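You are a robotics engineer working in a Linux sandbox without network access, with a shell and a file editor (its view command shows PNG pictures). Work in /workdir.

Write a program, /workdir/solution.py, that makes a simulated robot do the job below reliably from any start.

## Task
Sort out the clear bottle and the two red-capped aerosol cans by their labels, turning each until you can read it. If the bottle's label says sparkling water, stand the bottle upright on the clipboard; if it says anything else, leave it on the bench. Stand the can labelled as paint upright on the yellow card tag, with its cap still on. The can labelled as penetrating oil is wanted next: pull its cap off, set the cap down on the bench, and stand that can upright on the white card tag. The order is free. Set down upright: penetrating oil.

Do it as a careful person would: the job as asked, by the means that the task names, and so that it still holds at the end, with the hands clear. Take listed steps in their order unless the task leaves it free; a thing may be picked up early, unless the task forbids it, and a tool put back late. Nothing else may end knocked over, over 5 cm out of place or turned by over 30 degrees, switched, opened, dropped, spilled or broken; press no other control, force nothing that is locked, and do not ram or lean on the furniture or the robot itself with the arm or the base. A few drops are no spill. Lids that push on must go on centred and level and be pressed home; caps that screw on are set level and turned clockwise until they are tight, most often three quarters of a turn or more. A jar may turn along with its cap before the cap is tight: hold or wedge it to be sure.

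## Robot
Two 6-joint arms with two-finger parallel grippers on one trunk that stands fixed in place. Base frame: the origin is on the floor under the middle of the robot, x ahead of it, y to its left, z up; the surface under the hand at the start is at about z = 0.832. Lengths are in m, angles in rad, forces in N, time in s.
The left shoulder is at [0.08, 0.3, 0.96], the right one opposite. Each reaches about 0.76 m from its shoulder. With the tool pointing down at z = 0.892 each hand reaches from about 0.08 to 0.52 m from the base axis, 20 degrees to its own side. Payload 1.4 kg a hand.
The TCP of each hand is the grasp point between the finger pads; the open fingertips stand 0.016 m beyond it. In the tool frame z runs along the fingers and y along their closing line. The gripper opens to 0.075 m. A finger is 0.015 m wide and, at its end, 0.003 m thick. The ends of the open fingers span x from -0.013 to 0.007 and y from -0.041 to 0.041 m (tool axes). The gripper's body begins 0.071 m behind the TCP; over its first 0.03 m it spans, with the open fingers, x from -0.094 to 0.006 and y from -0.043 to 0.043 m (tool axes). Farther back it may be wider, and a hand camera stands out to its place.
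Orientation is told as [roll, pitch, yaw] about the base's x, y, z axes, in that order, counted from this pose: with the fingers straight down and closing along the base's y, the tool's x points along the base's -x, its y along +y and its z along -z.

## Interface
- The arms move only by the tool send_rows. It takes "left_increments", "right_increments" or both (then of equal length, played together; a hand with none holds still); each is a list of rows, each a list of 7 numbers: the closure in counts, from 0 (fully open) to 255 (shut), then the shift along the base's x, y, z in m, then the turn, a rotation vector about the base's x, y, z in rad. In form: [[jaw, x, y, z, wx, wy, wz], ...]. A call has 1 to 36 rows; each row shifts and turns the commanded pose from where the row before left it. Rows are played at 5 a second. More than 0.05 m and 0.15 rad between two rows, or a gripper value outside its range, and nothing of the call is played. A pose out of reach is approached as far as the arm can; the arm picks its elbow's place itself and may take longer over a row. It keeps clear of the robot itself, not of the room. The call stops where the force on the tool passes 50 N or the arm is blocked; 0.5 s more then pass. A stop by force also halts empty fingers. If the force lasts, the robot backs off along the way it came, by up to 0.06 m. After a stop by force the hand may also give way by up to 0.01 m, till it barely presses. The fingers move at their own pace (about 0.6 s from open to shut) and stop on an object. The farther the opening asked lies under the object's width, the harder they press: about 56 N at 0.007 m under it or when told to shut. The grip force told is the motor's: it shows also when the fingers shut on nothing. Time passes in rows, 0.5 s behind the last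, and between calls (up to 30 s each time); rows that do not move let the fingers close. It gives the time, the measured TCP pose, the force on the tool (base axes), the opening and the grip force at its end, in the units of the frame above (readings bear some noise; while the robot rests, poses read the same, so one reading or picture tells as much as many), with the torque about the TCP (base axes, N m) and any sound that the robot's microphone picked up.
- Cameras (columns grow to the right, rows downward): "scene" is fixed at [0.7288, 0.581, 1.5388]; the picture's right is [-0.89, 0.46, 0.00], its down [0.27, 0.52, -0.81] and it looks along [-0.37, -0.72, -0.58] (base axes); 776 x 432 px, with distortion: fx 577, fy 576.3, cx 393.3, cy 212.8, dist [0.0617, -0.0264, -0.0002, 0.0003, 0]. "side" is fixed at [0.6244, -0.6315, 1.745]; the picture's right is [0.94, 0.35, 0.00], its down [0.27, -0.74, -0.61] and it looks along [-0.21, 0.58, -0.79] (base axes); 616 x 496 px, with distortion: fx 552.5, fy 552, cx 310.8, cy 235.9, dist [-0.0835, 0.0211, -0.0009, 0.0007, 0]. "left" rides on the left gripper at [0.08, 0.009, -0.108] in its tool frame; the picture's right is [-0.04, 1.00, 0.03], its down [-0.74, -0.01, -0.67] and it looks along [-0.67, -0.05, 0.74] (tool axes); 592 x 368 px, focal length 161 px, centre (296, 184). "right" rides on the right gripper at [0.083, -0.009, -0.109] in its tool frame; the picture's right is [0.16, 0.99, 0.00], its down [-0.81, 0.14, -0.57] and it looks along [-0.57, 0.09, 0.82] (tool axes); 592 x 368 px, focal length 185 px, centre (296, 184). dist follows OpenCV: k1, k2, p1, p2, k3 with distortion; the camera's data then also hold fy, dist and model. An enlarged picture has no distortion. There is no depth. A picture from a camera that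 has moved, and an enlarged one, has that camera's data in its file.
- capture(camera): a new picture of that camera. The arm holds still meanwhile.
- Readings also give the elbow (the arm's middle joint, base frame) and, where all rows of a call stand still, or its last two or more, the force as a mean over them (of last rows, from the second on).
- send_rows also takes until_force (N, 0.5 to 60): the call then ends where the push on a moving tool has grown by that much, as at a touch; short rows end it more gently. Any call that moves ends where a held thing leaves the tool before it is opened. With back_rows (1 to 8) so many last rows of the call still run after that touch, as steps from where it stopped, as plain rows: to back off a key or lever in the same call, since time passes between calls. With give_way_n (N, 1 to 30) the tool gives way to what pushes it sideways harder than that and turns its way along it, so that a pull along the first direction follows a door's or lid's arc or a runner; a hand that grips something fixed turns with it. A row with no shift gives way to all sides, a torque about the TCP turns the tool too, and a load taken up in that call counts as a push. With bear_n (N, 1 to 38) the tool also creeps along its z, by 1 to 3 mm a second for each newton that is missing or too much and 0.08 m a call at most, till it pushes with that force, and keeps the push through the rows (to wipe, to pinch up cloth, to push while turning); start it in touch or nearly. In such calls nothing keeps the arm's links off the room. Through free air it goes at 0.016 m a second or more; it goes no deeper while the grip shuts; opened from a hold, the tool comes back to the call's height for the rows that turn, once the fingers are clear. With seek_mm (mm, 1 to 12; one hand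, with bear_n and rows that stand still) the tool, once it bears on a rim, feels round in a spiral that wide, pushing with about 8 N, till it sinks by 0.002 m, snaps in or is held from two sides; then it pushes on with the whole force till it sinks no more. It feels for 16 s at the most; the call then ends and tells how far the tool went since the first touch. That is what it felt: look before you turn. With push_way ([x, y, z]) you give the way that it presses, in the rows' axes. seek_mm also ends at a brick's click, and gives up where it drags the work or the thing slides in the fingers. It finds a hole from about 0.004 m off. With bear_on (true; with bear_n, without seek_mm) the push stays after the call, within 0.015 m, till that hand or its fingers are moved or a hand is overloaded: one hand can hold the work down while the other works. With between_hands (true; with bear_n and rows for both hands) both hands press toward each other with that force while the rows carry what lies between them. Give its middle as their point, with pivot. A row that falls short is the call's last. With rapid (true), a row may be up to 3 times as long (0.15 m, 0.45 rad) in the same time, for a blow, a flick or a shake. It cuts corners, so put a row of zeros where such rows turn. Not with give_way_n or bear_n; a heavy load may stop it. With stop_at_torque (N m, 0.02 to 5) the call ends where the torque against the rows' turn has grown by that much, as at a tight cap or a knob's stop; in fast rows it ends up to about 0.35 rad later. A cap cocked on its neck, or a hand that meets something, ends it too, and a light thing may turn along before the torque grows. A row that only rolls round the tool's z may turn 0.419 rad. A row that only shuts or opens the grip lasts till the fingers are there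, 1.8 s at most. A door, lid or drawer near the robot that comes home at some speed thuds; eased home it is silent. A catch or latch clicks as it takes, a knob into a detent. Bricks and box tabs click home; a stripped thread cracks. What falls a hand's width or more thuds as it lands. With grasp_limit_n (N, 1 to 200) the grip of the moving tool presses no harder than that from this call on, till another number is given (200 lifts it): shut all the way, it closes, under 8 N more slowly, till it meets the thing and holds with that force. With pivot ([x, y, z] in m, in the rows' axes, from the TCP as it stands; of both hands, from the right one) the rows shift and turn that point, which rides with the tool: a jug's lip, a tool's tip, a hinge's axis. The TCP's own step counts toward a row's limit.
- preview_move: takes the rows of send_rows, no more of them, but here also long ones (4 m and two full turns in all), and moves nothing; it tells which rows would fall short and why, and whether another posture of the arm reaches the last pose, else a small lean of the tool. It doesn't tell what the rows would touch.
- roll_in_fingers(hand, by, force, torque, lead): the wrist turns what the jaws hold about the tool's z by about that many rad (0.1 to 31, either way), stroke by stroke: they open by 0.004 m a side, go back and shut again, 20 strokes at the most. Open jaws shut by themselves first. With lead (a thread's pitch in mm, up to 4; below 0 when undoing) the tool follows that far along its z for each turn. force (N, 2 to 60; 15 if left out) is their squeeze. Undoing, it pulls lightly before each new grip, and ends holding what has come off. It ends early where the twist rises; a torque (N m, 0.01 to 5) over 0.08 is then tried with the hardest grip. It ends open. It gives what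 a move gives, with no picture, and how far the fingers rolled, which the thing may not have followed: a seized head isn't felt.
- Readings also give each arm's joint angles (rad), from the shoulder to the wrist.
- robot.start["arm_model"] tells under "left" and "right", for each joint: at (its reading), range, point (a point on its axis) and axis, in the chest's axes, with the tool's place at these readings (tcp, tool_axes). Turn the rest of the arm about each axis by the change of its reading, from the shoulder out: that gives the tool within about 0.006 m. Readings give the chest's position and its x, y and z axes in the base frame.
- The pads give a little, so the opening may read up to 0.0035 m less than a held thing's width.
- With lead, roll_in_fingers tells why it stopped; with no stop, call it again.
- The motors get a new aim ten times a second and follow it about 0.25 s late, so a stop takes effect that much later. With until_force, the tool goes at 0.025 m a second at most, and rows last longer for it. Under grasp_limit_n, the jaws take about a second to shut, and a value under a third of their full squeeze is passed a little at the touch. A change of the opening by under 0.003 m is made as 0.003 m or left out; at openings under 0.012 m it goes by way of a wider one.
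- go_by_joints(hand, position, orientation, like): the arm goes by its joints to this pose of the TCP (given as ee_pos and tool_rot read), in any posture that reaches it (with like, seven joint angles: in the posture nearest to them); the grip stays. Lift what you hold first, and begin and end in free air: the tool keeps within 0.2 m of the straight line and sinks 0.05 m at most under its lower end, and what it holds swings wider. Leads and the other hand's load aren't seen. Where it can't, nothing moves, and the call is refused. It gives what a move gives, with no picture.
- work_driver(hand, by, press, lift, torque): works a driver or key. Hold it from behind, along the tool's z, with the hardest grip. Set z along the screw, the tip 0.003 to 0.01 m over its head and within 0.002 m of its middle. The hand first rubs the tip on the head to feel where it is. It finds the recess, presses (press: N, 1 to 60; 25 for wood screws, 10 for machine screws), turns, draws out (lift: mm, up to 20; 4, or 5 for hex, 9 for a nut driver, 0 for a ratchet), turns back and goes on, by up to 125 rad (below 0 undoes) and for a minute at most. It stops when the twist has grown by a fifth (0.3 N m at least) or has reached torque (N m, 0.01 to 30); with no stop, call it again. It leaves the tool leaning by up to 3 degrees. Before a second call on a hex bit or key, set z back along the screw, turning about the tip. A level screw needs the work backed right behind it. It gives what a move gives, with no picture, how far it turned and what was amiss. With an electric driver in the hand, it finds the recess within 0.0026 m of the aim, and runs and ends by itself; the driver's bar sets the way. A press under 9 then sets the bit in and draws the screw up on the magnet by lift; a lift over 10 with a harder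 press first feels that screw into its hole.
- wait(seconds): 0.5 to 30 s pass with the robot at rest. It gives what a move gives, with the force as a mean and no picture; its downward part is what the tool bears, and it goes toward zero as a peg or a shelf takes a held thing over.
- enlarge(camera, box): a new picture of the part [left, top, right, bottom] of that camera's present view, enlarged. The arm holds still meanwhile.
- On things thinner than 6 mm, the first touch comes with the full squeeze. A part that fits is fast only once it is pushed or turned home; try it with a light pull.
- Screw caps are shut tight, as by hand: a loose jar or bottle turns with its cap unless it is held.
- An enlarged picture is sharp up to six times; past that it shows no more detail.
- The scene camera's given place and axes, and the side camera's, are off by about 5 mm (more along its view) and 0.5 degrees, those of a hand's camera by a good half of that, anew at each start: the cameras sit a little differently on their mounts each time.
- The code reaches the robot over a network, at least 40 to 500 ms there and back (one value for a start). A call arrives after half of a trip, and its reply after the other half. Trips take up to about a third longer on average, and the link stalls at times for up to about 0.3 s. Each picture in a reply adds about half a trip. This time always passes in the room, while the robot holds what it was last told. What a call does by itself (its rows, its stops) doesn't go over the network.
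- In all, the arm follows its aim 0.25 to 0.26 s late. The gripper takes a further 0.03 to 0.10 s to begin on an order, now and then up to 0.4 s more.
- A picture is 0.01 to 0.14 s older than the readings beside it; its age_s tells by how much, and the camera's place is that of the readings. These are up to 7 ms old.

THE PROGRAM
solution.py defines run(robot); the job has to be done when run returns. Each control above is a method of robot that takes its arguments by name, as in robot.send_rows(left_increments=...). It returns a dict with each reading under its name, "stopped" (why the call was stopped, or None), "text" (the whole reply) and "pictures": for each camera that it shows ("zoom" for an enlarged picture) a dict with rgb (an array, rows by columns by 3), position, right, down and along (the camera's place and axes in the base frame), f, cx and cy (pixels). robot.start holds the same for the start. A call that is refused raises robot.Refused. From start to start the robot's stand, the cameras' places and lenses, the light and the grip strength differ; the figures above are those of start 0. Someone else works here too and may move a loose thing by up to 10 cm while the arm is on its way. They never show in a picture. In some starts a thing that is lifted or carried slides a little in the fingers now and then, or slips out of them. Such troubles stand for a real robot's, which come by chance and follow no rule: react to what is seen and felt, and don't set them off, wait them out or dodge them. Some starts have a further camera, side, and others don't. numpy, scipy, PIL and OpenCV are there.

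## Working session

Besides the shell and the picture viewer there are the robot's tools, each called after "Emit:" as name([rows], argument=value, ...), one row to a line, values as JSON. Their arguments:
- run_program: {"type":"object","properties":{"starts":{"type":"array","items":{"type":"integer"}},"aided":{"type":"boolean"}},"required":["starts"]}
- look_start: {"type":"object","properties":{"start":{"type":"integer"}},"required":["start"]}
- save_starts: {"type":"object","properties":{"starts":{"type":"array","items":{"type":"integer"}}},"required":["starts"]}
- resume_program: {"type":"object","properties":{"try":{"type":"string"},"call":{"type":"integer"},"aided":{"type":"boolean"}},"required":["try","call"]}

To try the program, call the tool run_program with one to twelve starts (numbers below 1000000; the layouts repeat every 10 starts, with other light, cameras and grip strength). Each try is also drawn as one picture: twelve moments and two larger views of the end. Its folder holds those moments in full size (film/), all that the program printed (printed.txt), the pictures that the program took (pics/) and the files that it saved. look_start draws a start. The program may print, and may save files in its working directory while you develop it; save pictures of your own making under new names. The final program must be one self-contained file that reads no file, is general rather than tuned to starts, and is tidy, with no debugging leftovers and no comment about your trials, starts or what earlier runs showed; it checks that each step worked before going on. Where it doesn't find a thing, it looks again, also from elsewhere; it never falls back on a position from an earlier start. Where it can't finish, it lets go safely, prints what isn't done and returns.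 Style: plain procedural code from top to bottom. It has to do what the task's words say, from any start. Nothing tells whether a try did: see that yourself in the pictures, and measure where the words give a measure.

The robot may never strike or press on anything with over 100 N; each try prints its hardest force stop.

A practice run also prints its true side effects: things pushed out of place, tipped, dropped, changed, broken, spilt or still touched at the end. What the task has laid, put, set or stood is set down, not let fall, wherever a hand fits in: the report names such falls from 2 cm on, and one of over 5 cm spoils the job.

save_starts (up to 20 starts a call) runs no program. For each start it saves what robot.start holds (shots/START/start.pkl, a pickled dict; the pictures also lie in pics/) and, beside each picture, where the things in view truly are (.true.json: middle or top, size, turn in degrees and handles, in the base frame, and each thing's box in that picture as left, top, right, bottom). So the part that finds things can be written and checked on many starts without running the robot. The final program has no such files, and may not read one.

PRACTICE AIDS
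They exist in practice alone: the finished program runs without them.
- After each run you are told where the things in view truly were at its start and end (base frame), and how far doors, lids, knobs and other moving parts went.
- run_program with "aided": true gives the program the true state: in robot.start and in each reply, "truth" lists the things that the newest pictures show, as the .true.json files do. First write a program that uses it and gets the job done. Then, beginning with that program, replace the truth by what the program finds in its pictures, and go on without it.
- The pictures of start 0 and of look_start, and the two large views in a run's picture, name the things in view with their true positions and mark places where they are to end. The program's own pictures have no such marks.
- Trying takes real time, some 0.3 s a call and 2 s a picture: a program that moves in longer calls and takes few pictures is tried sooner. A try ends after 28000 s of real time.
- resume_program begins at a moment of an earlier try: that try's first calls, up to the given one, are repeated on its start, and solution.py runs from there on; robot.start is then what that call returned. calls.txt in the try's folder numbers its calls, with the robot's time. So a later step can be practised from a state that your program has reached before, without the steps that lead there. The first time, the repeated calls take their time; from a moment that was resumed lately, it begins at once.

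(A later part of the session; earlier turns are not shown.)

```bash
cd /workdir && cat src/20_fit.py src/40_survey.py src/50_label.py; cat dev/trace.py dev/mk.sh
```

```text
# ---------------------------------------------------------------- fitting outlines to pictures
# A shape has walls (radius, z, radius, z), rings (radius, z; the last is its top), a coloured patch (radius, z, z),
# the score from which a fit is sure, and the height (m) and force (N) at which it is gripped.

def can_shape(seam, height):
    """An aerosol can whose cap reaches from seam to height; under "bare" is the same can without its cap."""
    body, base = (0.0323, 0.008, 0.0323, seam - 0.012), (0.0323, 0.005)
    bare = {"radius": 0.033, "height": seam + 0.032, "colour": "red", "patch": (0.0323, seam, height), "sure": 0.42,
            "walls": [body], "rings": [base, (0.0323, seam - 0.003), (0.0165, seam + 0.019), (0.0075, seam + 0.032)],
            "capped": False, "grip": 0.8 * seam, "squeeze": 50}
    return dict(bare, capped=True, bare=bare, height=height, cap=height - seam,
                walls=[body, (0.0324, seam + 0.004, 0.032, height - 0.006)],
                rings=[base, (0.0325, seam), (0.0315, height - 0.002)])


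SHORT_CAN, TALL_CAN = can_shape(0.130, 0.175), can_shape(0.147, 0.198)
BOTTLE = {"radius": 0.032, "height": 0.216, "colour": "yellow", "patch": (0.0155, 0.200, 0.216), "sure": 0.38,
          "walls": [(0.031, 0.014, 0.031, 0.060), (0.032, 0.066, 0.032, 0.111), (0.0157, 0.203, 0.0157, 0.213)],
          "rings": [(0.028, 0.002), (0.032, 0.0645), (0.032, 0.113), (0.0157, 0.199), (0.015, 0.2155)],
          "capped": True, "grip": 0.11, "squeeze": 20}
FLASK = {"radius": 0.045, "height": 0.265, "colour": "blue", "patch": (0.038, 0.01, 0.18), "sure": 0.3,
         "walls": [(0.038, 0.012, 0.038, 0.175), (0.036, 0.195, 0.034, 0.255)],
         "rings": [(0.038, 0.008), (0.037, 0.187), (0.032, 0.263)], "capped": True}


def sample(image, uv):
    """The image's values at pixel positions, zero outside it."""
    flat = np.asarray(uv, np.float32).reshape(-1, 2)
    padded = np.resize(flat, (-(-len(flat) // 1024), 1024, 2))
    values = cv2.remap(image, padded, None, cv2.INTER_LINEAR)
    return values.reshape(-1, *image.shape[2:])[:len(flat)].reshape(*np.shape(uv)[:-1], *image.shape[2:])


def inside(pic, uv, border=1):
    height, width = pic["rgb"].shape[:2]
    return np.all((uv >= border) & (uv <= np.array([width, height]) - 1 - border), -1)


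def ramp(x, low, high):
    return np.clip((x - low) / (high - low), 0, 1)


def colour_map(rgb, colour):
    """How surely each pixel has that colour, from 0 to 1."""
    r, g, b = np.moveaxis(rgb.astype(np.float32) + 4, -1, 0)
    if colour == "red":
        return ramp(1 - g / r, 0.5, 0.66) * ramp(1 - b / r, 0.25, 0.4) * ramp(r, 40, 70)
    if colour == "yellow":
        return ramp(1 - b / g, 0.3, 0.48) * ramp(g / r, 0.6, 0.72) * ramp(r / g, 0.7, 0.85) * ramp(g, 70, 120)
    return ramp(1 - r / b, 0.2, 0.4) * ramp(1 - g / b, 0.1, 0.22) * ramp(b, 35, 60)


def facing(pic, centre, half_width, half_height, pixel, eye=None):
    """The picture redrawn upright on the plane through centre that faces the eye, at a given pixel size (m)."""
    eye = pic["position"] if eye is None else eye
    along = unit(centre - eye)
    right = unit(np.cross(along, UP))
    down = np.cross(along, right)
    cols, rows = int(half_width / pixel), int(half_height / pixel)
    u, v = np.meshgrid(np.arange(-cols, cols + 1), np.arange(-rows, rows + 1))
    uv = project(pic, centre + pixel * (u[..., None] * right + v[..., None] * down))
    shrink = np.linalg.norm(uv[rows, cols + 1] - uv[rows, cols])
    rgb = cv2.GaussianBlur(pic["rgb"].astype(np.float32), (0, 0), max(0.4 * shrink, 0.3))
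    return {"rgb": cv2.remap(rgb, uv.astype(np.float32), None, cv2.INTER_LINEAR, borderMode=cv2.BORDER_REPLICATE),
            "valid": inside(pic, uv).astype(np.float32), "position": eye, "right": right, "down": down,
            "along": along, "f": np.linalg.norm(centre - eye) / pixel, "cx": cols + 0.5, "cy": rows + 0.5}


def outline(shape, eye, step=0.004):
    """Points and tangents of the edges that a round thing shows to an eye, in its own frame."""
    facing_eye, far = bearing(eye), np.hypot(eye[0], eye[1])
    points, tangents = [], []
    for r0, z0, r1, z1 in shape["walls"]:
        t = np.linspace(0, 1, max(5, int((z1 - z0) / step)))[:, None]
        for side in (1, -1):
            out = ahead(facing_eye + side * np.arccos(min(r0 / far, 1)))
            low, high = r0 * out + z0 * UP, r1 * out + z1 * UP
            points.append(low + t * (high - low))
            tangents.append(unit(high - low) + 0 * t)
    for r, z in shape["rings"]:
        whole = z == shape["rings"][-1][1] and eye[2] > z
        half = 0.96 * np.pi if whole else 0.8 * np.arccos(min(r / far, 1))
        angle = facing_eye + np.linspace(-half, half, max(7, int(1.5 * half * r / step)))
        points.append(r * ahead(angle) + z * UP)
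        tangents.append(ahead(angle + np.pi / 2))
    return np.concatenate(points), np.concatenate(tangents)


def normals_in(pic, points, tangents):
    uv = project(pic, points)
    return uv, unit(project(pic, points + 0.001 * tangents) - uv) @ np.array([[0.0, 1.0], [-1.0, 0.0]])


def edge_tensor(pic):
    """The colour gradient's second moments at each pixel."""
    rgb = cv2.GaussianBlur(22 * np.sqrt(pic["rgb"].astype(np.float32) + 8), (0, 0), 1.0)
    gx, gy = cv2.Sobel(rgb, -1, 1, 0, scale=0.125), cv2.Sobel(rgb, -1, 0, 1, scale=0.125)
    tensor = np.stack([np.mean(gx * gx, -1), np.mean(gx * gy, -1), np.mean(gy * gy, -1)], -1)
    return tensor * pic["valid"][..., None]


def edge_strength(tensor, normal):
    """How clearly an edge runs square to the normal, from 0 to 1."""
    nx, ny = normal[..., 0], normal[..., 1]
    across = tensor[..., 0] * nx * nx + 2 * tensor[..., 1] * nx * ny + tensor[..., 2] * ny * ny
    lengthwise = tensor[..., 0] + tensor[..., 2] - across
    slope = np.sqrt(np.maximum(across - 3 * lengthwise, 0))
    return slope / (slope + 5)


def snap(pic, tensor, curve, guess, leeway, reach=5.0):
    """Adjusts the parameters of curve until it lies on the picture's edges. Gives them and the edges' support."""
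    guess, leeway = np.array(guess, float), np.asarray(leeway, float)
    offsets = np.arange(-2.5 * reach, 2.5 * reach + 0.1, 0.5)
    for spreads in (np.geomspace(reach, 1.5, 8), np.geomspace(2.0, 1.0, 6)):
        uv, normal = normals_in(pic, *curve(guess))
        slopes = np.stack([np.sum((project(pic, curve(guess + 0.01 * nudge)[0]) - uv) * normal, -1) / 0.01
                           for nudge in np.diag(leeway)], -1)
        edges = edge_strength(sample(tensor, uv[:, None] + offsets[:, None] * normal[:, None]), normal[:, None])
        peaks = edges * ((edges >= np.roll(edges, 1, 1)) & (edges >= np.roll(edges, -1, 1)))
        change = np.zeros(len(guess))
        for spread in spreads:
            near = np.exp(-0.5 * ((offsets - (slopes @ change)[:, None]) / spread) ** 2)
            pull = peaks ** 3 * near
            total = pull.sum(1) + 1e-9
            weight = total / (total + 0.06) / spread ** 2
            change = np.linalg.solve(slopes.T * weight @ slopes + 4 * np.eye(len(guess)),
                                     slopes.T @ (weight * (pull @ offsets) / total) - 4 * guess / leeway)
        guess += change * leeway
    return guess, np.max(peaks * near, 1)


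def patch_points(shape, eye):
    """Points on a thing's coloured part, and points just around that part as the eye sees it."""
    r, low, high = shape["patch"]
    front = bearing(eye)[..., None]
    on = [r * ahead(front + np.linspace(-0.9, 0.9, 5)) + (low + t * (high - low)) * UP for t in (0.2, 0.5, 0.8)]
    around = [(r + 0.008) * ahead(front + np.array([-np.pi / 2, np.pi / 2])) + z * UP
              for z in np.linspace(low, high, 4)]
    behind = np.where(eye[..., 2:] > high, front + np.pi, front)
    on.append(0.8 * r * ahead(behind + np.linspace(-1.2, 1.2, 7)) + (high - 0.002) * UP)
    around.append(r * ahead(behind + np.linspace(-0.9, 0.9, 6)) + (high + 0.011) * UP)
    return np.concatenate(on, -2), np.concatenate(around, -2)


def fit_round(pic, shape, foot, shift, depth, lean, axis=UP):
    """Finds a round thing within shift (across the view), depth (along it) and lean (rad) of where it's expected."""
    half = shape["height"] / 2
    centre = foot + half * axis
    view = facing(pic, centre, 1.3 * shape["radius"] + shift + 0.02, 1.4 * half + shift + 0.025, 0.0005)
    tensor = edge_tensor(view)
    frame = turned(np.cross(UP, axis))
    ways = np.stack([view["right"], view["down"], view["along"]])
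    hinges = np.stack([np.cross(UP, view["right"]), view["right"]])

    def placed(q):
        rot = turned(q[3:] @ hinges) @ frame
        return centre + q[:3] @ ways - half * rot[:, 2], rot

    def curve(q):
        base, rot = placed(q)
        return base + points @ rot.T, tangents @ rot.T

    def colour_pixels(q):
        base, rot = placed(q)
        return [project(view, base + part @ rot.T) for part in patch_points(shape, (pic["position"] - base) @ rot)]

    points, tangents = outline(shape, (pic["position"] - foot) @ frame)
    colour = cv2.GaussianBlur(colour_map(view["rgb"], shape["colour"]) * view["valid"], (0, 0), 1.5)
    span, tint = int(shift / 0.002) + 1, 0.1 if shape["capped"] else -0.1
    layers = [cv2.dilate(edge_strength(tensor, ahead(k * np.pi / 16).astype(np.float32)), np.ones((5, 5)))
              for k in range(16)] + [colour]
    layers = np.stack([cv2.GaussianBlur(layer, (0, 0), 1.5)[::4, ::4] for layer in layers])
    windows = np.lib.stride_tricks.sliding_window_view(np.pad(layers, ((0, 0), (span, span), (span, span))),
                                                       (2 * span + 1, 2 * span + 1), (1, 2))

    def mean_when_shifted(layer, uv):
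        u, v = np.clip(np.rint(uv / 4).astype(int), 0, np.array(layers.shape[:0:-1]) - 1).T
        return windows[layer, v, u].mean(0)

    tries = []
    depth_step = 0.025 * np.linalg.norm(centre - pic["position"])
    for away in depth_step * np.arange(-int(depth / depth_step), int(depth / depth_step) + 1):
        for tilt in 0.03 * np.arange(-int(lean / 0.03), int(lean / 0.03) + 1):
            q = np.array([0, 0, away, tilt, 0])
            uv, normal = normals_in(view, *curve(q))
            on, around = colour_pixels(q)
            score = (mean_when_shifted(np.rint(bearing(normal) * 16 / np.pi).astype(int) % 16, uv)
                     + 1.5 * tint * (mean_when_shifted(16, on) - mean_when_shifted(16, around)))
            row, col = np.unravel_index(np.argmax(score), score.shape)
            q[:2] = 0.002 * (np.array([col, row]) - span) * (1 + 0.025 * away / depth_step)
            tries.append((score.max(), q))
    best = None
    for _, q in sorted(tries, key=lambda item: -item[0])[:5]:
        for reach in (4.0, 2.0):
            base, rot = placed(q)
            points, tangents = outline(shape, (pic["position"] - base) @ rot)
            q, support = snap(view, tensor, curve, q, [shift, shift, depth, lean, lean], reach)
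        base, rot = placed(q)
        seen = sample(view["valid"], project(view, curve(q)[0]))
        on, around = [sample(colour, uv).mean() for uv in colour_pixels(q)]
        fit = {"foot": base, "axis": rot[:, 2], "colour": on, "seen": seen.mean(),
               "score": support.sum() / max(seen.sum(), 0.6 * len(seen)) + tint * (on - around)}
        if best is None or fit["score"] > best["score"]:
            best = fit
    return best



# ---------------------------------------------------------------- finding things and places

# Flat places: half length and width of the card or paper, how far these may vary, and the surface's height.
TAG = {"half": (0.0635, 0.038), "spread": 0.002, "top": 0.001, "within": 0.018}
SHEET = {"half": (0.142, 0.103), "spread": 0.02, "top": 0.005, "within": 0.03}


def colour_peaks(pic, shape, bench):
    """Spots on the bench where a thing of that shape would explain the colour seen, best first."""
    x, y = np.meshgrid(np.arange(0.24, 0.8, 0.007), np.arange(-0.65, 0.65, 0.007))
    feet = np.stack([x, y, bench + 0 * x], -1)
    colour = colour_map(pic["rgb"], shape["colour"])
    on, around = [sample(colour, project(pic, feet[..., None, :] + part)).mean(-1)
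                  for part in patch_points(shape, pic["position"] - feet)]
    score = cv2.GaussianBlur(on - 0.7 * around, (0, 0), 0.5)
    peaks = (score >= cv2.dilate(score, np.ones((15, 15)))) & (score > 0.33)
    return feet[peaks][np.argsort(-score[peaks])]


def measure(cell, camera, shapes, spot, shift, depth, lean=0.13, strictness=1.0):
    """The fit of the shape that a close-up of the spot shows, or None where it shows none of them."""
    pic = close_up(cell, camera, spot, 0.03 + shift, -shift, max(shape["height"] for shape in shapes) + shift / 2)
    if pic is None:
        return None
    fits = sorted((dict(fit_round(pic, shape, spot, shift, depth, lean if camera in SIDE else 0.015), shape=shape)
                   for shape in shapes), key=lambda fit: -fit["score"])
    print("fit", camera, [(f["shape"]["height"], round(f["score"], 2), round(float(f["colour"]), 2), round(float(f["seen"]), 2)) for f in fits], np.round((fits[0]["foot"] - spot) * 1e3), np.round(np.degrees(fits[0]["axis"][:2]), 1))  # DEV
    cell.setdefault("fits", []).append((camera, spot, fits))  # DEV
    return fits[0] if fits[0]["score"] >= strictness * fits[0]["shape"]["sure"] else None


def foot_at_height(cell, camera, fit, height):
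    """Where a fitted thing is, given that it is upright and its foot at that height."""
    if camera in SIDE:
        pos = tool(cell, camera)[0]
        return np.r_[(pos + turned(np.cross(fit["axis"], UP)) @ (fit["foot"] - pos))[:2], height]
    eye, half = lens(cell, camera)["position"], fit["shape"]["height"] / 2
    ray = fit["foot"] + half * fit["axis"] - eye
    return np.r_[eye[:2] + ray[:2] * (height + half - eye[2]) / ray[2], height]


def align_hand(cell, hand, fit, foot):
    """Corrects the hand's pose so that the thing its camera has fitted stands upright on that foot."""
    pos, rot = tool(cell, hand)
    righting = turned(np.cross(fit["axis"], UP))
    cell["trim"][hand] = cell["trim"][hand] @ rot.T @ righting @ rot
    cell["offset"][hand] = cell["offset"][hand] + foot - pos - righting @ (fit["foot"] - pos)


def find_standing(cell, camera, pic, thing, taken):
    """The thing's fit in this camera, or None. It's sought where it was, then wherever its colour shows."""
    spots = list(colour_peaks(pic, thing["shapes"][0], cell["bench"]))
    if thing["at"] is not None:
        spots = [thing["at"]] + [spot for spot in spots if 0.025 < dist(spot, thing["at"]) < 0.5]
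    for spot in [spot for spot in spots if all(dist(spot, at) > 0.055 for at in taken)][:4]:
        fit = measure(cell, camera, thing["shapes"], spot, *((0.05, 0.1) if camera in SIDE else (0.035, 0.05)))
        if fit and (fit["colour"] > 0.15) == fit["shape"]["capped"]:
            fit["at"] = foot_at_height(cell, camera, fit, cell["bench"])
            if all(dist(fit["at"], at) > 0.055 for at in taken):
                return fit
    return None


def top_view(pic, bench, things):
    """The bench as seen from above, without what the things hide, and where it shows white or yellow paper."""
    centre = np.array([0.55, 0.0, bench])
    view = facing(pic, centre, 0.66, 0.34, 0.002, centre + [-0.01, 0, 50])
    for thing in things:
        rim = thing["at"] + (thing["shape"]["radius"] + 0.004) * ahead(np.arange(0, 6.3, 0.3))
        top = min(thing["shape"]["height"] / (pic["position"][2] - bench), 0.9)
        shadow = rim + (rim - pic["position"]) * [1, 1, 0] * top / (1 - top)
        cv2.fillConvexPoly(view["valid"], cv2.convexHull(np.int32(np.rint(project(view, np.r_[rim, shadow])))), 0)
    middle = np.s_[20:-85, 80:-80]
    wood = np.median(np.r_[view["rgb"][middle][view["valid"][middle] > 0], [[128, 128, 128]]], 0)
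    r, g, b = np.moveaxis(np.log((view["rgb"] + 4) / (wood + 4)), -1, 0)
    papers = {"white": ramp(b, 0.3, 0.55) * ramp(b - g, -0.15, -0.03) * ramp(r, 0, 0.15),
              "yellow": ramp(g, 0.1, 0.3) * ramp(g - b, 0.1, 0.25)}
    return dict(view, **{name: cv2.morphologyEx(np.float32(paper), cv2.MORPH_CLOSE, np.ones((7, 7)))
                         for name, paper in papers.items()})


def find_flat(view, bench, place, taken):
    """The tag or clipboard as a top view shows it, not far from where it was and off the spots taken, or None."""
    (length, width), spread = place["half"], place["spread"]
    valid, paper = view["valid"][::2, ::2], view[place["colour"]][::2, ::2]
    span = 0.004 * np.arange(-int(375 * (length + spread)) - 3, int(375 * (length + spread)) + 4)
    grid = span[None, :, None] * view["right"] + span[:, None, None] * view["down"]
    turns, scores = np.radians(np.arange(0, 180, 6)), []
    for turn in turns:
        out = np.maximum(np.abs(grid @ ahead(turn)) - length, np.abs(grid @ ahead(turn + np.pi / 2)) - width)
        core, ring = np.float32(out < -spread / 2), np.float32(np.abs(out - spread - 0.007) < 0.005)
        scores.append(cv2.filter2D(valid * (2 * paper - 1), -1, core / core.sum(), borderType=cv2.BORDER_CONSTANT)
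                      + cv2.filter2D(valid * (0.2 - 2.2 * paper), -1, ring / ring.sum()))
    rows, cols = 2 * np.indices(paper.shape) + 0.5
    spots = np.stack([0.55 - 0.002 * (rows - view["cy"]), -0.002 * (cols - view["cx"]), bench + 0 * rows], -1)
    scores, tensor, best = np.array(scores), edge_tensor(view), None
    for at in taken:
        scores[:, dist(spots, at) < 0.16] = -1
    if place["at"] is not None:
        scores[:, dist(spots, place["at"]) > 0.16] = -1
    along, across = [np.linspace(-1, 1, int(half / 0.002)) * (1 - 0.016 / half) for half in (length, width)]
    rim = np.array([(t, s, 0) for s in (1, -1) for t in along] + [(s, t, 1) for s in (1, -1) for t in across])
    for _ in range(3):
        k, row, col = np.unravel_index(np.argmax(scores), scores.shape)
        score, middle = scores[k, row, col], spots[row, col]
        scores[:, max(row - 12, 0):row + 13, max(col - 12, 0):col + 13] = -1

        def curve(q):
            ways = ahead(turns[k] + q[2] + np.array([0, np.pi / 2]))
            return middle + np.r_[q[:2], 0] + (rim[:, :2] * (q[3:] + place["half"])) @ ways, ways[np.int32(rim[:, 2])]

        q, support = snap(view, tensor, curve, np.zeros(5), [0.03, 0.03, 0.2, spread, spread], 3 + 150 * spread)
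        shown = sample(view["valid"], project(view, curve(q)[0]))
        edges = support.sum() / max(shown.sum(), 1)
        least = min(support[rim[:, 2] == side].sum() for side in (0, 1))
        print("flat", place["name"], np.round(middle[:2] + q[:2], 3), "score %.2f edges %.2f least %.1f shown %.2f" % (score, edges, least, shown.mean())) if score > 0.2 else 0  # DEV
        if score > 0.3 and edges > 0.45 and least > 4 and (best is None or score + edges > best["score"]):
            best = {"at": middle + np.r_[q[:2], 0], "turn": turns[k] + q[2], "score": score + edges,
                    "clear": score > 0.6}
    return best


def scan(cell, camera):
    """What one camera finds of the things and places, by name."""
    wide = cell["robot"].capture(camera=camera)["pictures"][camera]
    fits = {}
    for thing in cell["things"]:
        others = [fits.get(other["name"], other)["at"] for other in cell["things"] if other is not thing]
        fit = thing["shapes"] and find_standing(cell, camera, corrected(cell, camera, wide), thing,
                                                [at for at in others if at is not None])
        if fit:
            fits[thing["name"]] = fit
    seen = {name: {"at": fit["at"], "shape": fit["shape"], "shapes": [fit["shape"]], "clear": fit["seen"] > 0.7}
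            for name, fit in fits.items()}
    if camera in SIDE:
        plumb = max((fit for fit in fits.values() if fit["shape"] is not FLASK),
                    key=lambda fit: fit["score"] * fit["seen"], default=None)
        if plumb is None:
            return {}
        align_hand(cell, camera, plumb, plumb["at"])
    hiding = list(seen.values()) + [thing for thing in standing(cell) if thing["name"] not in seen]
    view = top_view(corrected(cell, camera, wide), cell["bench"], hiding)
    for place in cell["places"]:
        alike = [seen.get(other["name"], other)["at"] for other in cell["places"]
                 if other is not place and other["colour"] == place["colour"]]
        found = find_flat(view, cell["bench"], place, [at for at in alike if at is not None])
        if found:
            seen[place["name"]] = found
    return seen


def survey(cell, needed, every_camera=False):
    """Finds all anew, camera by camera, then from elsewhere if a needed item is missing. Gives the names found."""
    items = {item["name"]: item for item in cell["things"] + cell["places"]}
    wanted = {item["name"] for item in needed}
    of_the_job = {item["name"] for item in containers(cell) + cell["places"]}
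    looks = [(camera, None) for camera in cell["fixed"] + list(SIDE)]
    looks += [(hand, np.array([x, y * SIDE[hand], cell["bench"] + 0.34, heading * SIDE[hand], 1.05]))
              for x, y, heading in ((0.27, 0.06, 0.0), (0.36, 0.4, -1.0)) for hand in SIDE]
    found = set()
    for camera, pose in looks:
        if found >= wanted and (pose is not None or found >= of_the_job and not every_camera):
            break
        if pose is not None:
            travel(cell, camera, pose)
        seen = scan(cell, camera)
        common = [items[name]["at"] - seen[name]["at"] for name in (found & set(seen)) - {"clipboard", "flask"}]
        shift = np.median(common, 0) if common else np.zeros(3)
        cell["offset"][camera] = cell["offset"][camera] + shift
        cell.setdefault("scans", []).append((camera, seen, cell.pop("fits", [])))  # DEV
        for name in set(seen) - found:
            was, now = items[name]["at"], seen[name]["at"] + shift
            rough = "turn" in seen[name] and (camera in SIDE or not seen[name]["clear"])
            if was is None or not rough or dist(was, now) > 0.02:
                items[name].update(seen[name], at=now)
        found |= set(seen)
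        if pose is not None:
            park(cell, camera)
    print("survey", {n: np.round(items[n]["at"][:2], 3).tolist() for n in sorted(found)}, {c: np.round(s * 1e3).tolist() for c, s in cell["offset"].items()})  # DEV
    return found


# ---------------------------------------------------------------- reading labels

LABEL_LOW, LABEL_HIGH, LABEL_PIXEL = 0.055, 0.128, 0.0002


def unrolled(pic, fit, low=LABEL_LOW, high=LABEL_HIGH, pixel=LABEL_PIXEL):
    """The side of a container that faces the camera, laid flat."""
    rot, radius = turned(np.cross(UP, fit["axis"])), fit["shape"]["radius"]
    angle = bearing((pic["position"] - fit["foot"]) @ rot) + np.arange(-1.25, 1.25, pixel / radius)
    points = radius * ahead(angle) + np.arange(high, low, -pixel)[:, None, None] * UP
    return cv2.remap(pic["rgb"], np.float32(project(pic, fit["foot"] + points @ rot.T)), None, cv2.INTER_CUBIC,
                     borderMode=cv2.BORDER_REPLICATE)


def letter_shape(letter, stroke, narrowing):
    """A letter drawn light on dark, with capitals 14 pixels high."""
    canvas = np.zeros((220, 200), np.uint8)
    cv2.putText(canvas, letter, (30, 140), cv2.FONT_HERSHEY_SIMPLEX, 4, 255, 2)
    canvas = cv2.resize(canvas, None, fx=narrowing, fy=1, interpolation=cv2.INTER_AREA)
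    canvas = cv2.dilate(np.float32(canvas > 0), cv2.getStructuringElement(cv2.MORPH_ELLIPSE, (stroke, stroke)))
    inked = np.flatnonzero(canvas.any(0))
    canvas = canvas[42 - stroke // 2:(168 if letter.islower() else 154) + stroke // 2, inked[0] - 10:inked[-1] + 11]
    scale = 14 / (86 + stroke)
    return cv2.GaussianBlur(cv2.resize(canvas, None, fx=scale, fy=scale, interpolation=cv2.INTER_AREA), (0, 0), 0.8)


def word_score(sheet, word):
    """How well the word's letters, one after the other, match some line of print on the sheet; 1 at the most."""
    grey, best = cv2.cvtColor(np.float32(sheet), cv2.COLOR_RGB2GRAY), 0.0
    styles = [[letter_shape(letter, stroke, narrowing) for letter in text]
              for text in (word.capitalize(), word.upper()) for stroke in (9, 19) for narrowing in (0.7, 0.9, 1.1)]
    for capital in np.geomspace(0.0036, 0.016, 16):
        scale = 14 * LABEL_PIXEL / capital
        page = cv2.GaussianBlur(cv2.resize(grey, None, fx=scale, fy=scale, interpolation=cv2.INTER_AREA), (0, 0), 0.6)
        page += np.float32(4 * (np.indices(page.shape).sum(0) % 2))  # keeps blank paper from matching
        page = cv2.copyMakeBorder(page, 0, 24, 0, 24, cv2.BORDER_REPLICATE)
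        for letters in styles:
            total, size = 0.0, (page.shape[0] - 24, page.shape[1] - 24)
            for letter in letters:
                match = cv2.matchTemplate(page, letter, cv2.TM_CCOEFF_NORMED)[:size[0], :size[1]]
                match = cv2.dilate(np.dstack([match, -match]), np.ones((3, 1)))
                total = cv2.erode(total + (1 - match) ** 2 / len(letters), np.ones((1, 3)))
                step = letter.shape[1] - 1
                total = np.pad(total[:, :-step], ((0, 0), (step, 0), (0, 0)), constant_values=1)
            best = max(best, 1 - np.sqrt(total.min()))
    return best


def label_sheet(cell, camera, thing):
    """The label's side that this camera sees, laid flat, or None."""
    fit = measure(cell, camera, thing["shapes"], thing["at"], 0.055, 0.05)
    pic = fit and close_up(cell, camera, fit["foot"] + 0.09 * (fit["axis"] - UP), 0.035, LABEL_LOW, LABEL_HIGH)
    return unrolled(pic, fit) if pic else None


def in_plain_sight(cell, thing, eyes):
    label = thing["at"] + 0.09 * UP
    line = label + np.linspace(0, 0.25, 12)[:, None] * unit(eyes - label)[..., None, :]
    return clearance(line, 0.024, standing(cell, thing)) > 0


def next_vantage(cell, thing, viewed):
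    """A hand and a pose above the bench from which its camera sees a side not yet viewed, or None."""
    side, far, skew, dip = (axis.ravel() for axis in np.meshgrid(
        np.radians(np.arange(70, 291, 5)), (0.25, 0.31, 0.38), np.linspace(-0.75, 0.75, 7), (0.55, 0.75, 0.95)))
    around = shifted(pose_at(thing["at"] + far[:, None] * ahead(side), side - np.pi + skew, dip), back=-0.13)
    news = np.min(np.abs(wrap(side[:, None] - np.array(viewed))), 1, initial=1.5)
    best = (0, None)
    for hand in SIDE:
        poses = overhead(cell, hand, around)
        view, (pos, rot), axes = lens(cell, hand), tool(cell, hand), axes_of(poses)
        eyes = poses[:, :3] + axes @ ((view["position"] - pos) @ rot)
        ends = (thing["at"] + np.array([[0.0], [thing["shape"]["height"]]]) * UP - poses[:, None, :3]) @ axes
        slack, centres, radii = posture(hand, poses)
        good = (inside(view, project(view, pos + ends @ rot.T), 12).all(1) & in_plain_sight(cell, thing, eyes)
                & (slack > 0.08) & (clearance(centres, radii, standing(cell)) > 0.03) & (np.abs(poses[:, 1]) < 0.45))
        merit = good * (news > 0.3) * (1 + news - far - 0.15 * np.abs(skew))
        if merit.max() > best[0]:
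            best = (merit.max(), (hand, poses[np.argmax(merit)]))
    return best[1]


import pickle, types, time
_run = run
def run(robot):
    LOG=[];out=open('trace.txt','w');say=print
    def note(*a):
        s=' '.join(str(x) for x in a);out.write(s+'\n');out.flush()
        if s[:4] in('Trou','Not ','Only'): say(s[:110])
    globals()['print']=note
    np.set_printoptions(precision=4,suppress=True,linewidth=200)
    import sys
    n=[0,0];last={}
    def wrapped(name):
        def f(**k):
            r=getattr(robot,name)(**k);n[0]+=1
            st=[];fr=sys._getframe(1);cell=None
            while fr and fr.f_code.co_name!='run':
                if fr.f_code.co_name[0]!='<': st.append(fr.f_code.co_name)
                cell=fr.f_locals.get('cell',cell);fr=fr.f_back
            e=dict(n=n[0],name=name,args=k,stack=st,reply={a:b for a,b in r.items() if a not in('pictures',)})
            if cell: e['cell']=pickle.loads(pickle.dumps({a:b for a,b in cell.items() if a in('offset','trim','seat','things','places','bench','load')}));e['cell']['floor']={h:g and g['floor'] for h,g in cell['grip'].items()}
            if r.get('pictures'):
                n[1]+=1;e['pic']=n[1]
                for c,p in r['pictures'].items():
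                    e['cam']={a:b for a,b in (corrected(cell,k['camera'],p) if cell else p).items() if a!='rgb'}
                note('  #%d'%n[0],name,k['camera'],'<'.join(st[1:5]))
            elif name=='send_rows':
              for h in SIDE:
                if h+'_increments' not in k: continue
                cell['reply']=r;rows=np.array(k[h+'_increments']);p=pose_of(cell,h)
                note('  #%d'%n[0],'t%.0f'%r['clock'],h[0],'d%d,%d,%d'%tuple(np.rint(rows[:,1:4].sum(0)*1e3)),'p%.0f,%.0f,%.1f'%tuple((p[:3]-cell['bench']*UP)*1e3),'r%.0f,%.1f,%.1f'%(*np.degrees(p[3:]),np.degrees(tool(cell,h)[1][2,1])),'L%.1f'%cell['load'][h],'F%.0f,%.0f,%.0f'%tuple(r[h+'_contact_force']),'g%.1f'%(r[h+'_finger_gap']*1e3),'<'.join([s for s in st if s not in('play','move')][:2]),r['stopped'] or '',r.get('heard') or '','SHORT' if 'short' in r['text'] or 'reach' in r['text'] else '')
            LOG.append(e);return r
        return f
    start=robot.start
    if globals().get('NO_SIDE',lambda s:False)(start): start=dict(start,pictures={c:p for c,p in start['pictures'].items() if c!='side'});note('NO SIDE')
    proxy=types.SimpleNamespace(start=start,Refused=robot.Refused,**{k:wrapped(k) for k in('send_rows','capture','enlarge','wait','preview_move','go_by_joints')})
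    try: _run(proxy)
    finally:
        note('cpu',time.process_time());pickle.dump(LOG,open('log.pkl','wb'))
#!/bin/bash
cd /workdir
if [ "$1" = final ]; then cat src/*.py | grep -v '# DEV$' > solution.py; else cat src/*.py $@ dev/trace.py > solution.py; fi
python3 -m py_compile solution.py && wc -l solution.py
```

Emit:
run_program(starts=[50,53,56,52,55,57], aided=true)

```text
start 50: the program ran to its end; ended at 468 s after 337 calls; force stops 0; side effects: none; picture: runs/010_start50/film.png
truly, at the start (base frame, m): water bottle middle [0.52, 0.176, 0.938], turned -7.0 degrees; clipboard middle [0.483, -0.344, 0.841], turned 66.0 degrees; spray can middle [0.524, 0.061, 0.921], turned -169.0 degrees; bundle tag middle [0.618, -0.116, 0.832], turned 84.0 degrees; penetrating oil can middle [0.451, -0.095, 0.912], turned 6.0 degrees; bundle tag middle [0.403, 0.038, 0.832], turned 84.0 degrees; thin straight rod middle [0.593, 0.346, 0.835], turned 5.0 degrees; lid middle [0.451, -0.095, 0.984], turned 6.0 degrees; lid middle [0.52, 0.176, 1.042], turned -7.0 degrees; vacuum flask middle [0.299, -0.529, 0.958], turned -131.0 degrees; rusty thin straight rod middle [0.654, 0.294, 0.835], turned -6.0 degrees; thin straight rod leg middle [0.611, 0.129, 0.835], turned to 0.0 degrees (shut 0.0, open 50.0); lid middle [0.524, 0.061, 1.004], turned -169.0 degrees; thin straight rod middle [0.702, 0.288, 0.835], turned -8.0 degrees; flask cup middle [0.299, -0.529, 1.064], turned -131.0 degrees; rusty thin straight rod leg middle [0.631, 0.078, 0.835], turned to -0.0 degrees (shut 0.0, open 50.0)
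truly, at the end (base frame, m): water bottle middle [0.489, -0.347, 0.942], turned -17.0 degrees; clipboard middle [0.483, -0.344, 0.841], turned 66.0 degrees; spray can middle [0.62, -0.119, 0.922], turned 130.0 degrees; bundle tag middle [0.618, -0.116, 0.832], turned 84.0 degrees; penetrating oil can middle [0.401, 0.037, 0.913], turned 5.0 degrees; bundle tag middle [0.403, 0.039, 0.832], turned 84.0 degrees; lid middle [0.489, -0.347, 1.046], turned -17.0 degrees; flask cup middle [0.299, -0.529, 1.064], turned -131.0 degrees; vacuum flask middle [0.299, -0.529, 0.958], turned -131.0 degrees; lid middle [0.508, 0.173, 0.854], turned 40.0 degrees; lid middle [0.62, -0.119, 1.005], turned 130.0 degrees
truly, parts that move: thin straight rod leg turns from 0 (shut) to 50 (open) degrees: 0 at the start, 0 to 0 on the way, 0 at the end; rusty thin straight rod leg turns from 0 (shut) to 50 (open) degrees: -0 at the start, -0 to -0 on the way, -0 at the end; thin straight rod leg turns from 0 (shut) to 50 (open) degrees: 0 at the start, 0 to 0 on the way, 0 at the end; thin straight rod leg turns from 0 (shut) to 50 (open) degrees: 0 at the start, 0 to 0 on the way, 0 at the end; rusty thin straight rod outer bend turns from 0 (shut) to 50 (open) degrees: -0 at the start, -0 to -0 on the way, -0 at the end; thin straight rod outer bend turns from 0 (shut) to 50 (open) degrees: 0 at the start, 0 to 0 on the way, 0 at the end; rusty thin straight rod middle bend turns from 0 (shut) to 50 (open) degrees: -0 at the start, -0 to -0 on the way, -0 at the end; rusty thin straight rod inner bend turns from 0 (shut) to 50 (open) degrees: -0 at the start, -0 to -0 on the way, -0 at the end

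start 53: the program ran to its end; ended at 309 s after 296 calls; force stops 0; side effects: none; picture: runs/010_start53/film.png
truly, at the start (base frame, m): water bottle middle [0.487, -0.087, 0.933], turned 14.0 degrees; clipboard middle [0.557, -0.308, 0.837], turned 86.0 degrees; spray can middle [0.575, 0.108, 0.916], turned -160.0 degrees; bundle tag middle [0.677, -0.039, 0.827], turned 92.0 degrees; penetrating oil can middle [0.517, 0.249, 0.908], turned -7.0 degrees; bundle tag middle [0.442, 0.081, 0.827], turned 92.0 degrees; lid middle [0.517, 0.249, 0.98], turned -7.0 degrees; thin straight rod outer bend middle [0.565, 0.256, 0.83], turned to 0.0 degrees (shut 0.0, open 50.0); thin straight rod middle bend middle [0.568, 0.268, 0.83], turned to 0.0 degrees (shut 0.0, open 50.0); thin straight rod inner bend middle [0.571, 0.279, 0.83], turned to 0.0 degrees (shut 0.0, open 50.0); lid middle [0.487, -0.087, 1.037], turned 14.0 degrees; thin straight rod leg middle [0.545, 0.161, 0.83], turned to -0.0 degrees (shut 0.0, open 50.0); thin straight rod middle [0.592, 0.374, 0.83], turned -12.0 degrees; vacuum flask middle [0.565, -0.557, 0.953], turned 1.0 degrees; lid middle [0.575, 0.108, 1.0], turned -160.0 degrees; flask cup middle [0.565, -0.557, 1.059], turned 1.0 degrees
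truly, at the end (base frame, m): water bottle middle [0.558, -0.303, 0.938], turned 16.0 degrees; clipboard middle [0.557, -0.308, 0.837], turned 86.0 degrees; spray can middle [0.678, -0.039, 0.917], turned -160.0 degrees; bundle tag middle [0.677, -0.039, 0.827], turned 92.0 degrees; penetrating oil can middle [0.444, 0.075, 0.909], turned -28.0 degrees; bundle tag middle [0.442, 0.081, 0.827], turned 93.0 degrees; lid middle [0.558, -0.303, 1.041], turned 16.0 degrees; lid middle [0.52, 0.238, 0.85], turned 11.0 degrees; thin straight rod leg middle [0.545, 0.161, 0.83], turned to -0.0 degrees (shut 0.0, open 50.0); thin straight rod outer bend middle [0.565, 0.256, 0.83], turned to 0.0 degrees (shut 0.0, open 50.0); flask cup middle [0.565, -0.557, 1.059], turned 1.0 degrees; thin straight rod middle bend middle [0.568, 0.268, 0.83], turned to 0.0 degrees (shut 0.0, open 50.0); thin straight rod inner bend middle [0.571, 0.279, 0.83], turned to 0.0 degrees (shut 0.0, open 50.0)
truly, parts that move: thin straight rod outer bend turns from 0 (shut) to 50 (open) degrees: 0 at the start, 0 to 0 on the way, 0 at the end; thin straight rod middle bend turns from 0 (shut) to 50 (open) degrees: 0 at the start, 0 to 0 on the way, 0 at the end; thin straight rod inner bend turns from 0 (shut) to 50 (open) degrees: 0 at the start, 0 to 0 on the way, 0 at the end; thin straight rod leg turns from 0 (shut) to 50 (open) degrees: -0 at the start, -0 to -0 on the way, -0 at the end; thin straight rod leg turns from 0 (shut) to 50 (open) degrees: -0 at the start, -0 to -0 on the way, -0 at the end; rusty thin straight rod leg turns from 0 (shut) to 50 (open) degrees: -0 at the start, -0 to -0 on the way, -0 at the end; thin straight rod leg turns from 0 (shut) to 50 (open) degrees: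 0 at the start, 0 to 0 on the way, 0 at the end; thin straight rod outer bend turns from 0 (shut) to 50 (open) degrees: 0 at the start, 0 to 0 on the way, 0 at the end

start 56: the program ran to its end; ended at 613 s after 431 calls; force stops 0; side effects: none; picture: runs/010_start56/film.png
truly, at the start (base frame, m): water bottle middle [0.484, 0.292, 0.948], turned 20.0 degrees; clipboard middle [0.549, -0.243, 0.851], turned 105.0 degrees; spray can middle [0.514, 0.17, 0.931], turned -180.0 degrees; bundle tag middle [0.654, 0.017, 0.842], turned 96.0 degrees; penetrating oil can middle [0.481, -0.037, 0.922], turned -8.0 degrees; bundle tag middle [0.412, 0.123, 0.842], turned 96.0 degrees; lid middle [0.484, 0.292, 1.052], turned 20.0 degrees; lid middle [0.514, 0.17, 1.014], turned -180.0 degrees; thin straight rod inner bend middle [0.58, 0.331, 0.845], turned to 0.0 degrees (shut 0.0, open 50.0); thin straight rod middle bend middle [0.581, 0.319, 0.845], turned to 0.0 degrees (shut 0.0, open 50.0); thin straight rod outer bend middle [0.582, 0.308, 0.845], turned to 0.0 degrees (shut 0.0, open 50.0); thin straight rod middle [0.57, 0.428, 0.845], turned 6.0 degrees; lid middle [0.481, -0.037, 0.994], turned -8.0 degrees; vacuum flask middle [0.317, 0.591, 0.968], turned -6.0 degrees; thin straight rod leg middle [0.592, 0.211, 0.845], turned to 0.0 degrees (shut 0.0, open 50.0); rusty thin straight rod inner bend middle [0.615, 0.329, 0.845], turned to -0.0 degrees (shut 0.0, open 50.0)
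truly, at the end (base frame, m): water bottle middle [0.553, -0.237, 0.952], turned 15.0 degrees; clipboard middle [0.549, -0.243, 0.851], turned 105.0 degrees; spray can middle [0.657, 0.007, 0.932], turned -178.0 degrees; bundle tag middle [0.654, 0.017, 0.842], turned 96.0 degrees; penetrating oil can middle [0.412, 0.123, 0.923], turned -8.0 degrees; bundle tag middle [0.413, 0.124, 0.842], turned 96.0 degrees; lid middle [0.553, -0.237, 1.056], turned 15.0 degrees; flask cup middle [0.317, 0.591, 1.074], turned -6.0 degrees; lid middle [0.48, 0.292, 0.864], turned 36.0 degrees; vacuum flask middle [0.317, 0.591, 0.968], turned -6.0 degrees; thin straight rod outer bend middle [0.582, 0.308, 0.845], turned to 0.0 degrees (shut 0.0, open 50.0); thin straight rod middle bend middle [0.581, 0.319, 0.845], turned to 0.0 degrees (shut 0.0, open 50.0); thin straight rod inner bend middle [0.58, 0.331, 0.845], turned to 0.0 degrees (shut 0.0, open 50.0)
truly, parts that move: thin straight rod inner bend turns from 0 (shut) to 50 (open) degrees: 0 at the start, 0 to 0 on the way, 0 at the end; thin straight rod middle bend turns from 0 (shut) to 50 (open) degrees: 0 at the start, 0 to 0 on the way, 0 at the end; thin straight rod outer bend turns from 0 (shut) to 50 (open) degrees: 0 at the start, 0 to 0 on the way, 0 at the end; thin straight rod leg turns from 0 (shut) to 50 (open) degrees: 0 at the start, 0 to 0 on the way, 0 at the end; rusty thin straight rod inner bend turns from 0 (shut) to 50 (open) degrees: -0 at the start, -0 to -0 on the way, -0 at the end; thin straight rod leg turns from 0 (shut) to 50 (open) degrees: 0 at the start, 0 to 0 on the way, 0 at the end; rusty thin straight rod leg turns from 0 (shut) to 50 (open) degrees: -0 at the start, -0 to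 -0 on the way, -0 at the end; thin straight rod leg turns from 0 (shut) to 50 (open) degrees: 0 at the start, 0 to 0 on the way, 0 at the end

start 52: the program ran to its end; ended at 462 s after 286 calls; force stops 0; side effects: none; picture: runs/010_start52/film.png
truly, at the start (base frame, m): water bottle middle [0.475, -0.022, 0.948], turned 20.0 degrees; clipboard middle [0.526, -0.255, 0.85], turned 80.0 degrees; spray can middle [0.548, 0.194, 0.931], turned 175.0 degrees; bundle tag middle [0.653, 0.013, 0.842], turned 92.0 degrees; penetrating oil can middle [0.505, 0.336, 0.922], turned 1.0 degrees; bundle tag middle [0.418, 0.134, 0.842], turned 92.0 degrees; lid middle [0.505, 0.336, 0.994], turned 1.0 degrees; thin straight rod outer bend middle [0.599, 0.307, 0.844], turned to 0.0 degrees (shut 0.0, open 50.0); thin straight rod inner bend middle [0.598, 0.331, 0.844], turned to 0.0 degrees (shut 0.0, open 50.0); lid middle [0.548, 0.194, 1.014], turned 175.0 degrees; thin straight rod leg middle [0.603, 0.21, 0.844], turned to 0.0 degrees (shut 0.0, open 50.0); thin straight rod middle [0.594, 0.428, 0.844], turned 2.0 degrees; rusty thin straight rod middle bend middle [0.634, 0.314, 0.844], turned to -0.0 degrees (shut 0.0, open 50.0); rusty thin straight rod outer bend middle [0.634, 0.302, 0.844], turned to -0.0 degrees (shut 0.0, open 50.0); rusty thin straight rod inner bend middle [0.633, 0.326, 0.844], turned to -0.0 degrees (shut 0.0, open 50.0); lid middle [0.475, -0.022, 1.051], turned 20.0 degrees
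truly, at the end (base frame, m): water bottle middle [0.528, -0.253, 0.952], turned 20.0 degrees; clipboard middle [0.526, -0.255, 0.85], turned 80.0 degrees; spray can middle [0.657, 0.016, 0.932], turned 175.0 degrees; bundle tag middle [0.653, 0.013, 0.842], turned 92.0 degrees; penetrating oil can middle [0.417, 0.134, 0.923], turned -40.0 degrees; bundle tag middle [0.417, 0.134, 0.842], turned 92.0 degrees; lid middle [0.528, -0.253, 1.055], turned 20.0 degrees; lid middle [0.507, 0.33, 0.864], turned 8.0 degrees
truly, parts that move: thin straight rod outer bend turns from 0 (shut) to 50 (open) degrees: 0 at the start, 0 to 0 on the way, 0 at the end; thin straight rod inner bend turns from 0 (shut) to 50 (open) degrees: 0 at the start, 0 to 0 on the way, 0 at the end; thin straight rod leg turns from 0 (shut) to 50 (open) degrees: 0 at the start, 0 to 0 on the way, 0 at the end; rusty thin straight rod middle bend turns from 0 (shut) to 50 (open) degrees: -0 at the start, -0 to -0 on the way, -0 at the end; rusty thin straight rod outer bend turns from 0 (shut) to 50 (open) degrees: -0 at the start, -0 to -0 on the way, -0 at the end; rusty thin straight rod inner bend turns from 0 (shut) to 50 (open) degrees: -0 at the start, -0 to -0 on the way, -0 at the end; thin straight rod leg turns from 0 (shut) to 50 (open) degrees: 0 at the start, 0 to 0 on the way, 0 at the end; rusty thin straight rod leg turns from 0 (shut) to 50 (open) degrees: -0 at the start, -0 to -0 on the way, -0 at the end

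start 55: the program ran to its end; ended at 351 s after 305 calls; force stops 0; side effects: none; picture: runs/010_start55/film.png
truly, at the start (base frame, m): water bottle middle [0.444, -0.048, 0.938], turned -5.0 degrees; clipboard middle [0.482, -0.255, 0.84], turned 87.0 degrees; spray can middle [0.497, 0.143, 0.921], turned -166.0 degrees; bundle tag middle [0.605, 0.004, 0.832], turned 93.0 degrees; penetrating oil can middle [0.468, 0.295, 0.912], turned -12.0 degrees; bundle tag middle [0.369, 0.123, 0.832], turned 93.0 degrees; lid middle [0.468, 0.295, 0.984], turned -12.0 degrees; thin straight rod middle [0.519, 0.405, 0.835], turned 8.0 degrees; vacuum flask middle [0.436, 0.514, 0.958], turned 96.0 degrees; thin straight rod leg middle [0.549, 0.189, 0.835], turned to 0.0 degrees (shut 0.0, open 50.0); lid middle [0.497, 0.142, 1.004], turned -166.0 degrees; rusty thin straight rod middle [0.56, 0.403, 0.835], turned 6.0 degrees; lid middle [0.444, -0.048, 1.042], turned -5.0 degrees; rusty thin straight rod leg middle [0.583, 0.186, 0.835], turned to -0.0 degrees (shut 0.0, open 50.0); flask cup middle [0.436, 0.514, 1.064], turned 96.0 degrees; thin straight rod middle [0.63, 0.393, 0.835], turned 27.0 degrees
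truly, at the end (base frame, m): water bottle middle [0.49, -0.262, 0.942], turned -15.0 degrees; clipboard middle [0.482, -0.255, 0.84], turned 87.0 degrees; spray can middle [0.608, 0.0, 0.922], turned -166.0 degrees; bundle tag middle [0.605, 0.004, 0.832], turned 93.0 degrees; penetrating oil can middle [0.367, 0.119, 0.913], turned -41.0 degrees; bundle tag middle [0.369, 0.123, 0.832], turned 93.0 degrees; lid middle [0.49, -0.262, 1.045], turned -15.0 degrees; flask cup middle [0.436, 0.514, 1.064], turned 96.0 degrees; lid middle [0.466, 0.288, 0.854], turned 3.0 degrees; vacuum flask middle [0.436, 0.514, 0.958], turned 96.0 degrees; thin straight rod middle [0.519, 0.405, 0.835], turned 8.0 degrees; thin straight rod leg middle [0.549, 0.189, 0.835], turned to 0.0 degrees (shut 0.0, open 50.0); rusty thin straight rod middle [0.56, 0.403, 0.835], turned 6.0 degrees
truly, parts that move: thin straight rod leg turns from 0 (shut) to 50 (open) degrees: 0 at the start, 0 to 0 on the way, 0 at the end; rusty thin straight rod leg turns from 0 (shut) to 50 (open) degrees: -0 at the start, -0 to -0 on the way, -0 at the end; thin straight rod inner bend turns from 0 (shut) to 50 (open) degrees: -0 at the start, -0 to -0 on the way, 0 at the end; thin straight rod middle bend turns from 0 (shut) to 50 (open) degrees: -0 at the start, -0 to -0 on the way, -0 at the end; thin straight rod outer bend turns from 0 (shut) to 50 (open) degrees: 0 at the start, 0 to 0 on the way, 0 at the end; rusty thin straight rod inner bend turns from 0 (shut) to 50 (open) degrees: -0 at the start, -0 to -0 on the way, -0 at the end; rusty thin straight rod middle bend turns from 0 (shut) to 50 (open) degrees: -0 at the start, -0 to -0 on the way, -0 at the end; rusty thin straight rod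 outer bend turns from 0 (shut) to 50 (open) degrees: -0 at the start, -0 to -0 on the way, -0 at the end

start 57: the program ran to its end; ended at 395 s after 287 calls; force stops 0; side effects: none; picture: runs/010_start57/film.png
truly, at the start (base frame, m): water bottle middle [0.451, -0.083, 0.945], turned 8.0 degrees; clipboard middle [0.471, -0.329, 0.848], turned 80.0 degrees; spray can middle [0.502, 0.062, 0.928], turned -175.0 degrees; bundle tag middle [0.609, -0.08, 0.839], turned 87.0 degrees; penetrating oil can middle [0.513, 0.243, 0.919], turned 10.0 degrees; bundle tag middle [0.385, 0.061, 0.839], turned 87.0 degrees; lid middle [0.513, 0.243, 0.991], turned 10.0 degrees; lid middle [0.451, -0.083, 1.048], turned 8.0 degrees; thin straight rod middle [0.586, 0.339, 0.841], turned -3.0 degrees; thin straight rod outer bend middle [0.58, 0.218, 0.841], turned to 0.0 degrees (shut 0.0, open 50.0); rusty thin straight rod middle [0.62, 0.332, 0.841], turned -3.0 degrees; thin straight rod leg middle [0.575, 0.121, 0.841], turned to 0.0 degrees (shut 0.0, open 50.0); lid middle [0.502, 0.062, 1.011], turned -175.0 degrees; rusty thin straight rod leg middle [0.61, 0.114, 0.841], turned to -0.0 degrees (shut 0.0, open 50.0); thin straight rod middle [0.676, 0.319, 0.841], turned -11.0 degrees; thin straight rod leg middle [0.633, 0.105, 0.841], turned to 0.0 degrees (shut 0.0, open 50.0)
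truly, at the end (base frame, m): water bottle middle [0.499, -0.329, 0.949], turned 9.0 degrees; clipboard middle [0.471, -0.329, 0.848], turned 80.0 degrees; spray can middle [0.609, -0.086, 0.929], turned -175.0 degrees; bundle tag middle [0.609, -0.08, 0.839], turned 87.0 degrees; penetrating oil can middle [0.388, 0.06, 0.92], turned -19.0 degrees; bundle tag middle [0.39, 0.06, 0.839], turned 87.0 degrees; lid middle [0.499, -0.329, 1.053], turned 9.0 degrees; lid middle [0.512, 0.232, 0.861], turned 24.0 degrees; lid middle [0.609, -0.086, 1.012], turned -175.0 degrees; thin straight rod outer bend middle [0.58, 0.218, 0.841], turned to 0.0 degrees (shut 0.0, open 50.0); thin straight rod middle [0.586, 0.339, 0.841], turned -3.0 degrees
truly, parts that move: thin straight rod outer bend turns from 0 (shut) to 50 (open) degrees: 0 at the start, 0 to 0 on the way, 0 at the end; thin straight rod leg turns from 0 (shut) to 50 (open) degrees: 0 at the start, 0 to 0 on the way, 0 at the end; rusty thin straight rod leg turns from 0 (shut) to 50 (open) degrees: -0 at the start, -0 to -0 on the way, -0 at the end; thin straight rod leg turns from 0 (shut) to 50 (open) degrees: 0 at the start, 0 to 0 on the way, 0 at the end; thin straight rod leg turns from 0 (shut) to 50 (open) degrees: 0 at the start, 0 to 0 on the way, 0 at the end; thin straight rod inner bend turns from 0 (shut) to 50 (open) degrees: 0 at the start, 0 to 0 on the way, 0 at the end; thin straight rod middle bend turns from 0 (shut) to 50 (open) degrees: 0 at the start, 0 to 0 on the way, 0 at the end; hand bender lever turns from 0 (shut) to 115 (open) degrees: 0 at the start, 0 to 0 on the way, 0 at the end
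```

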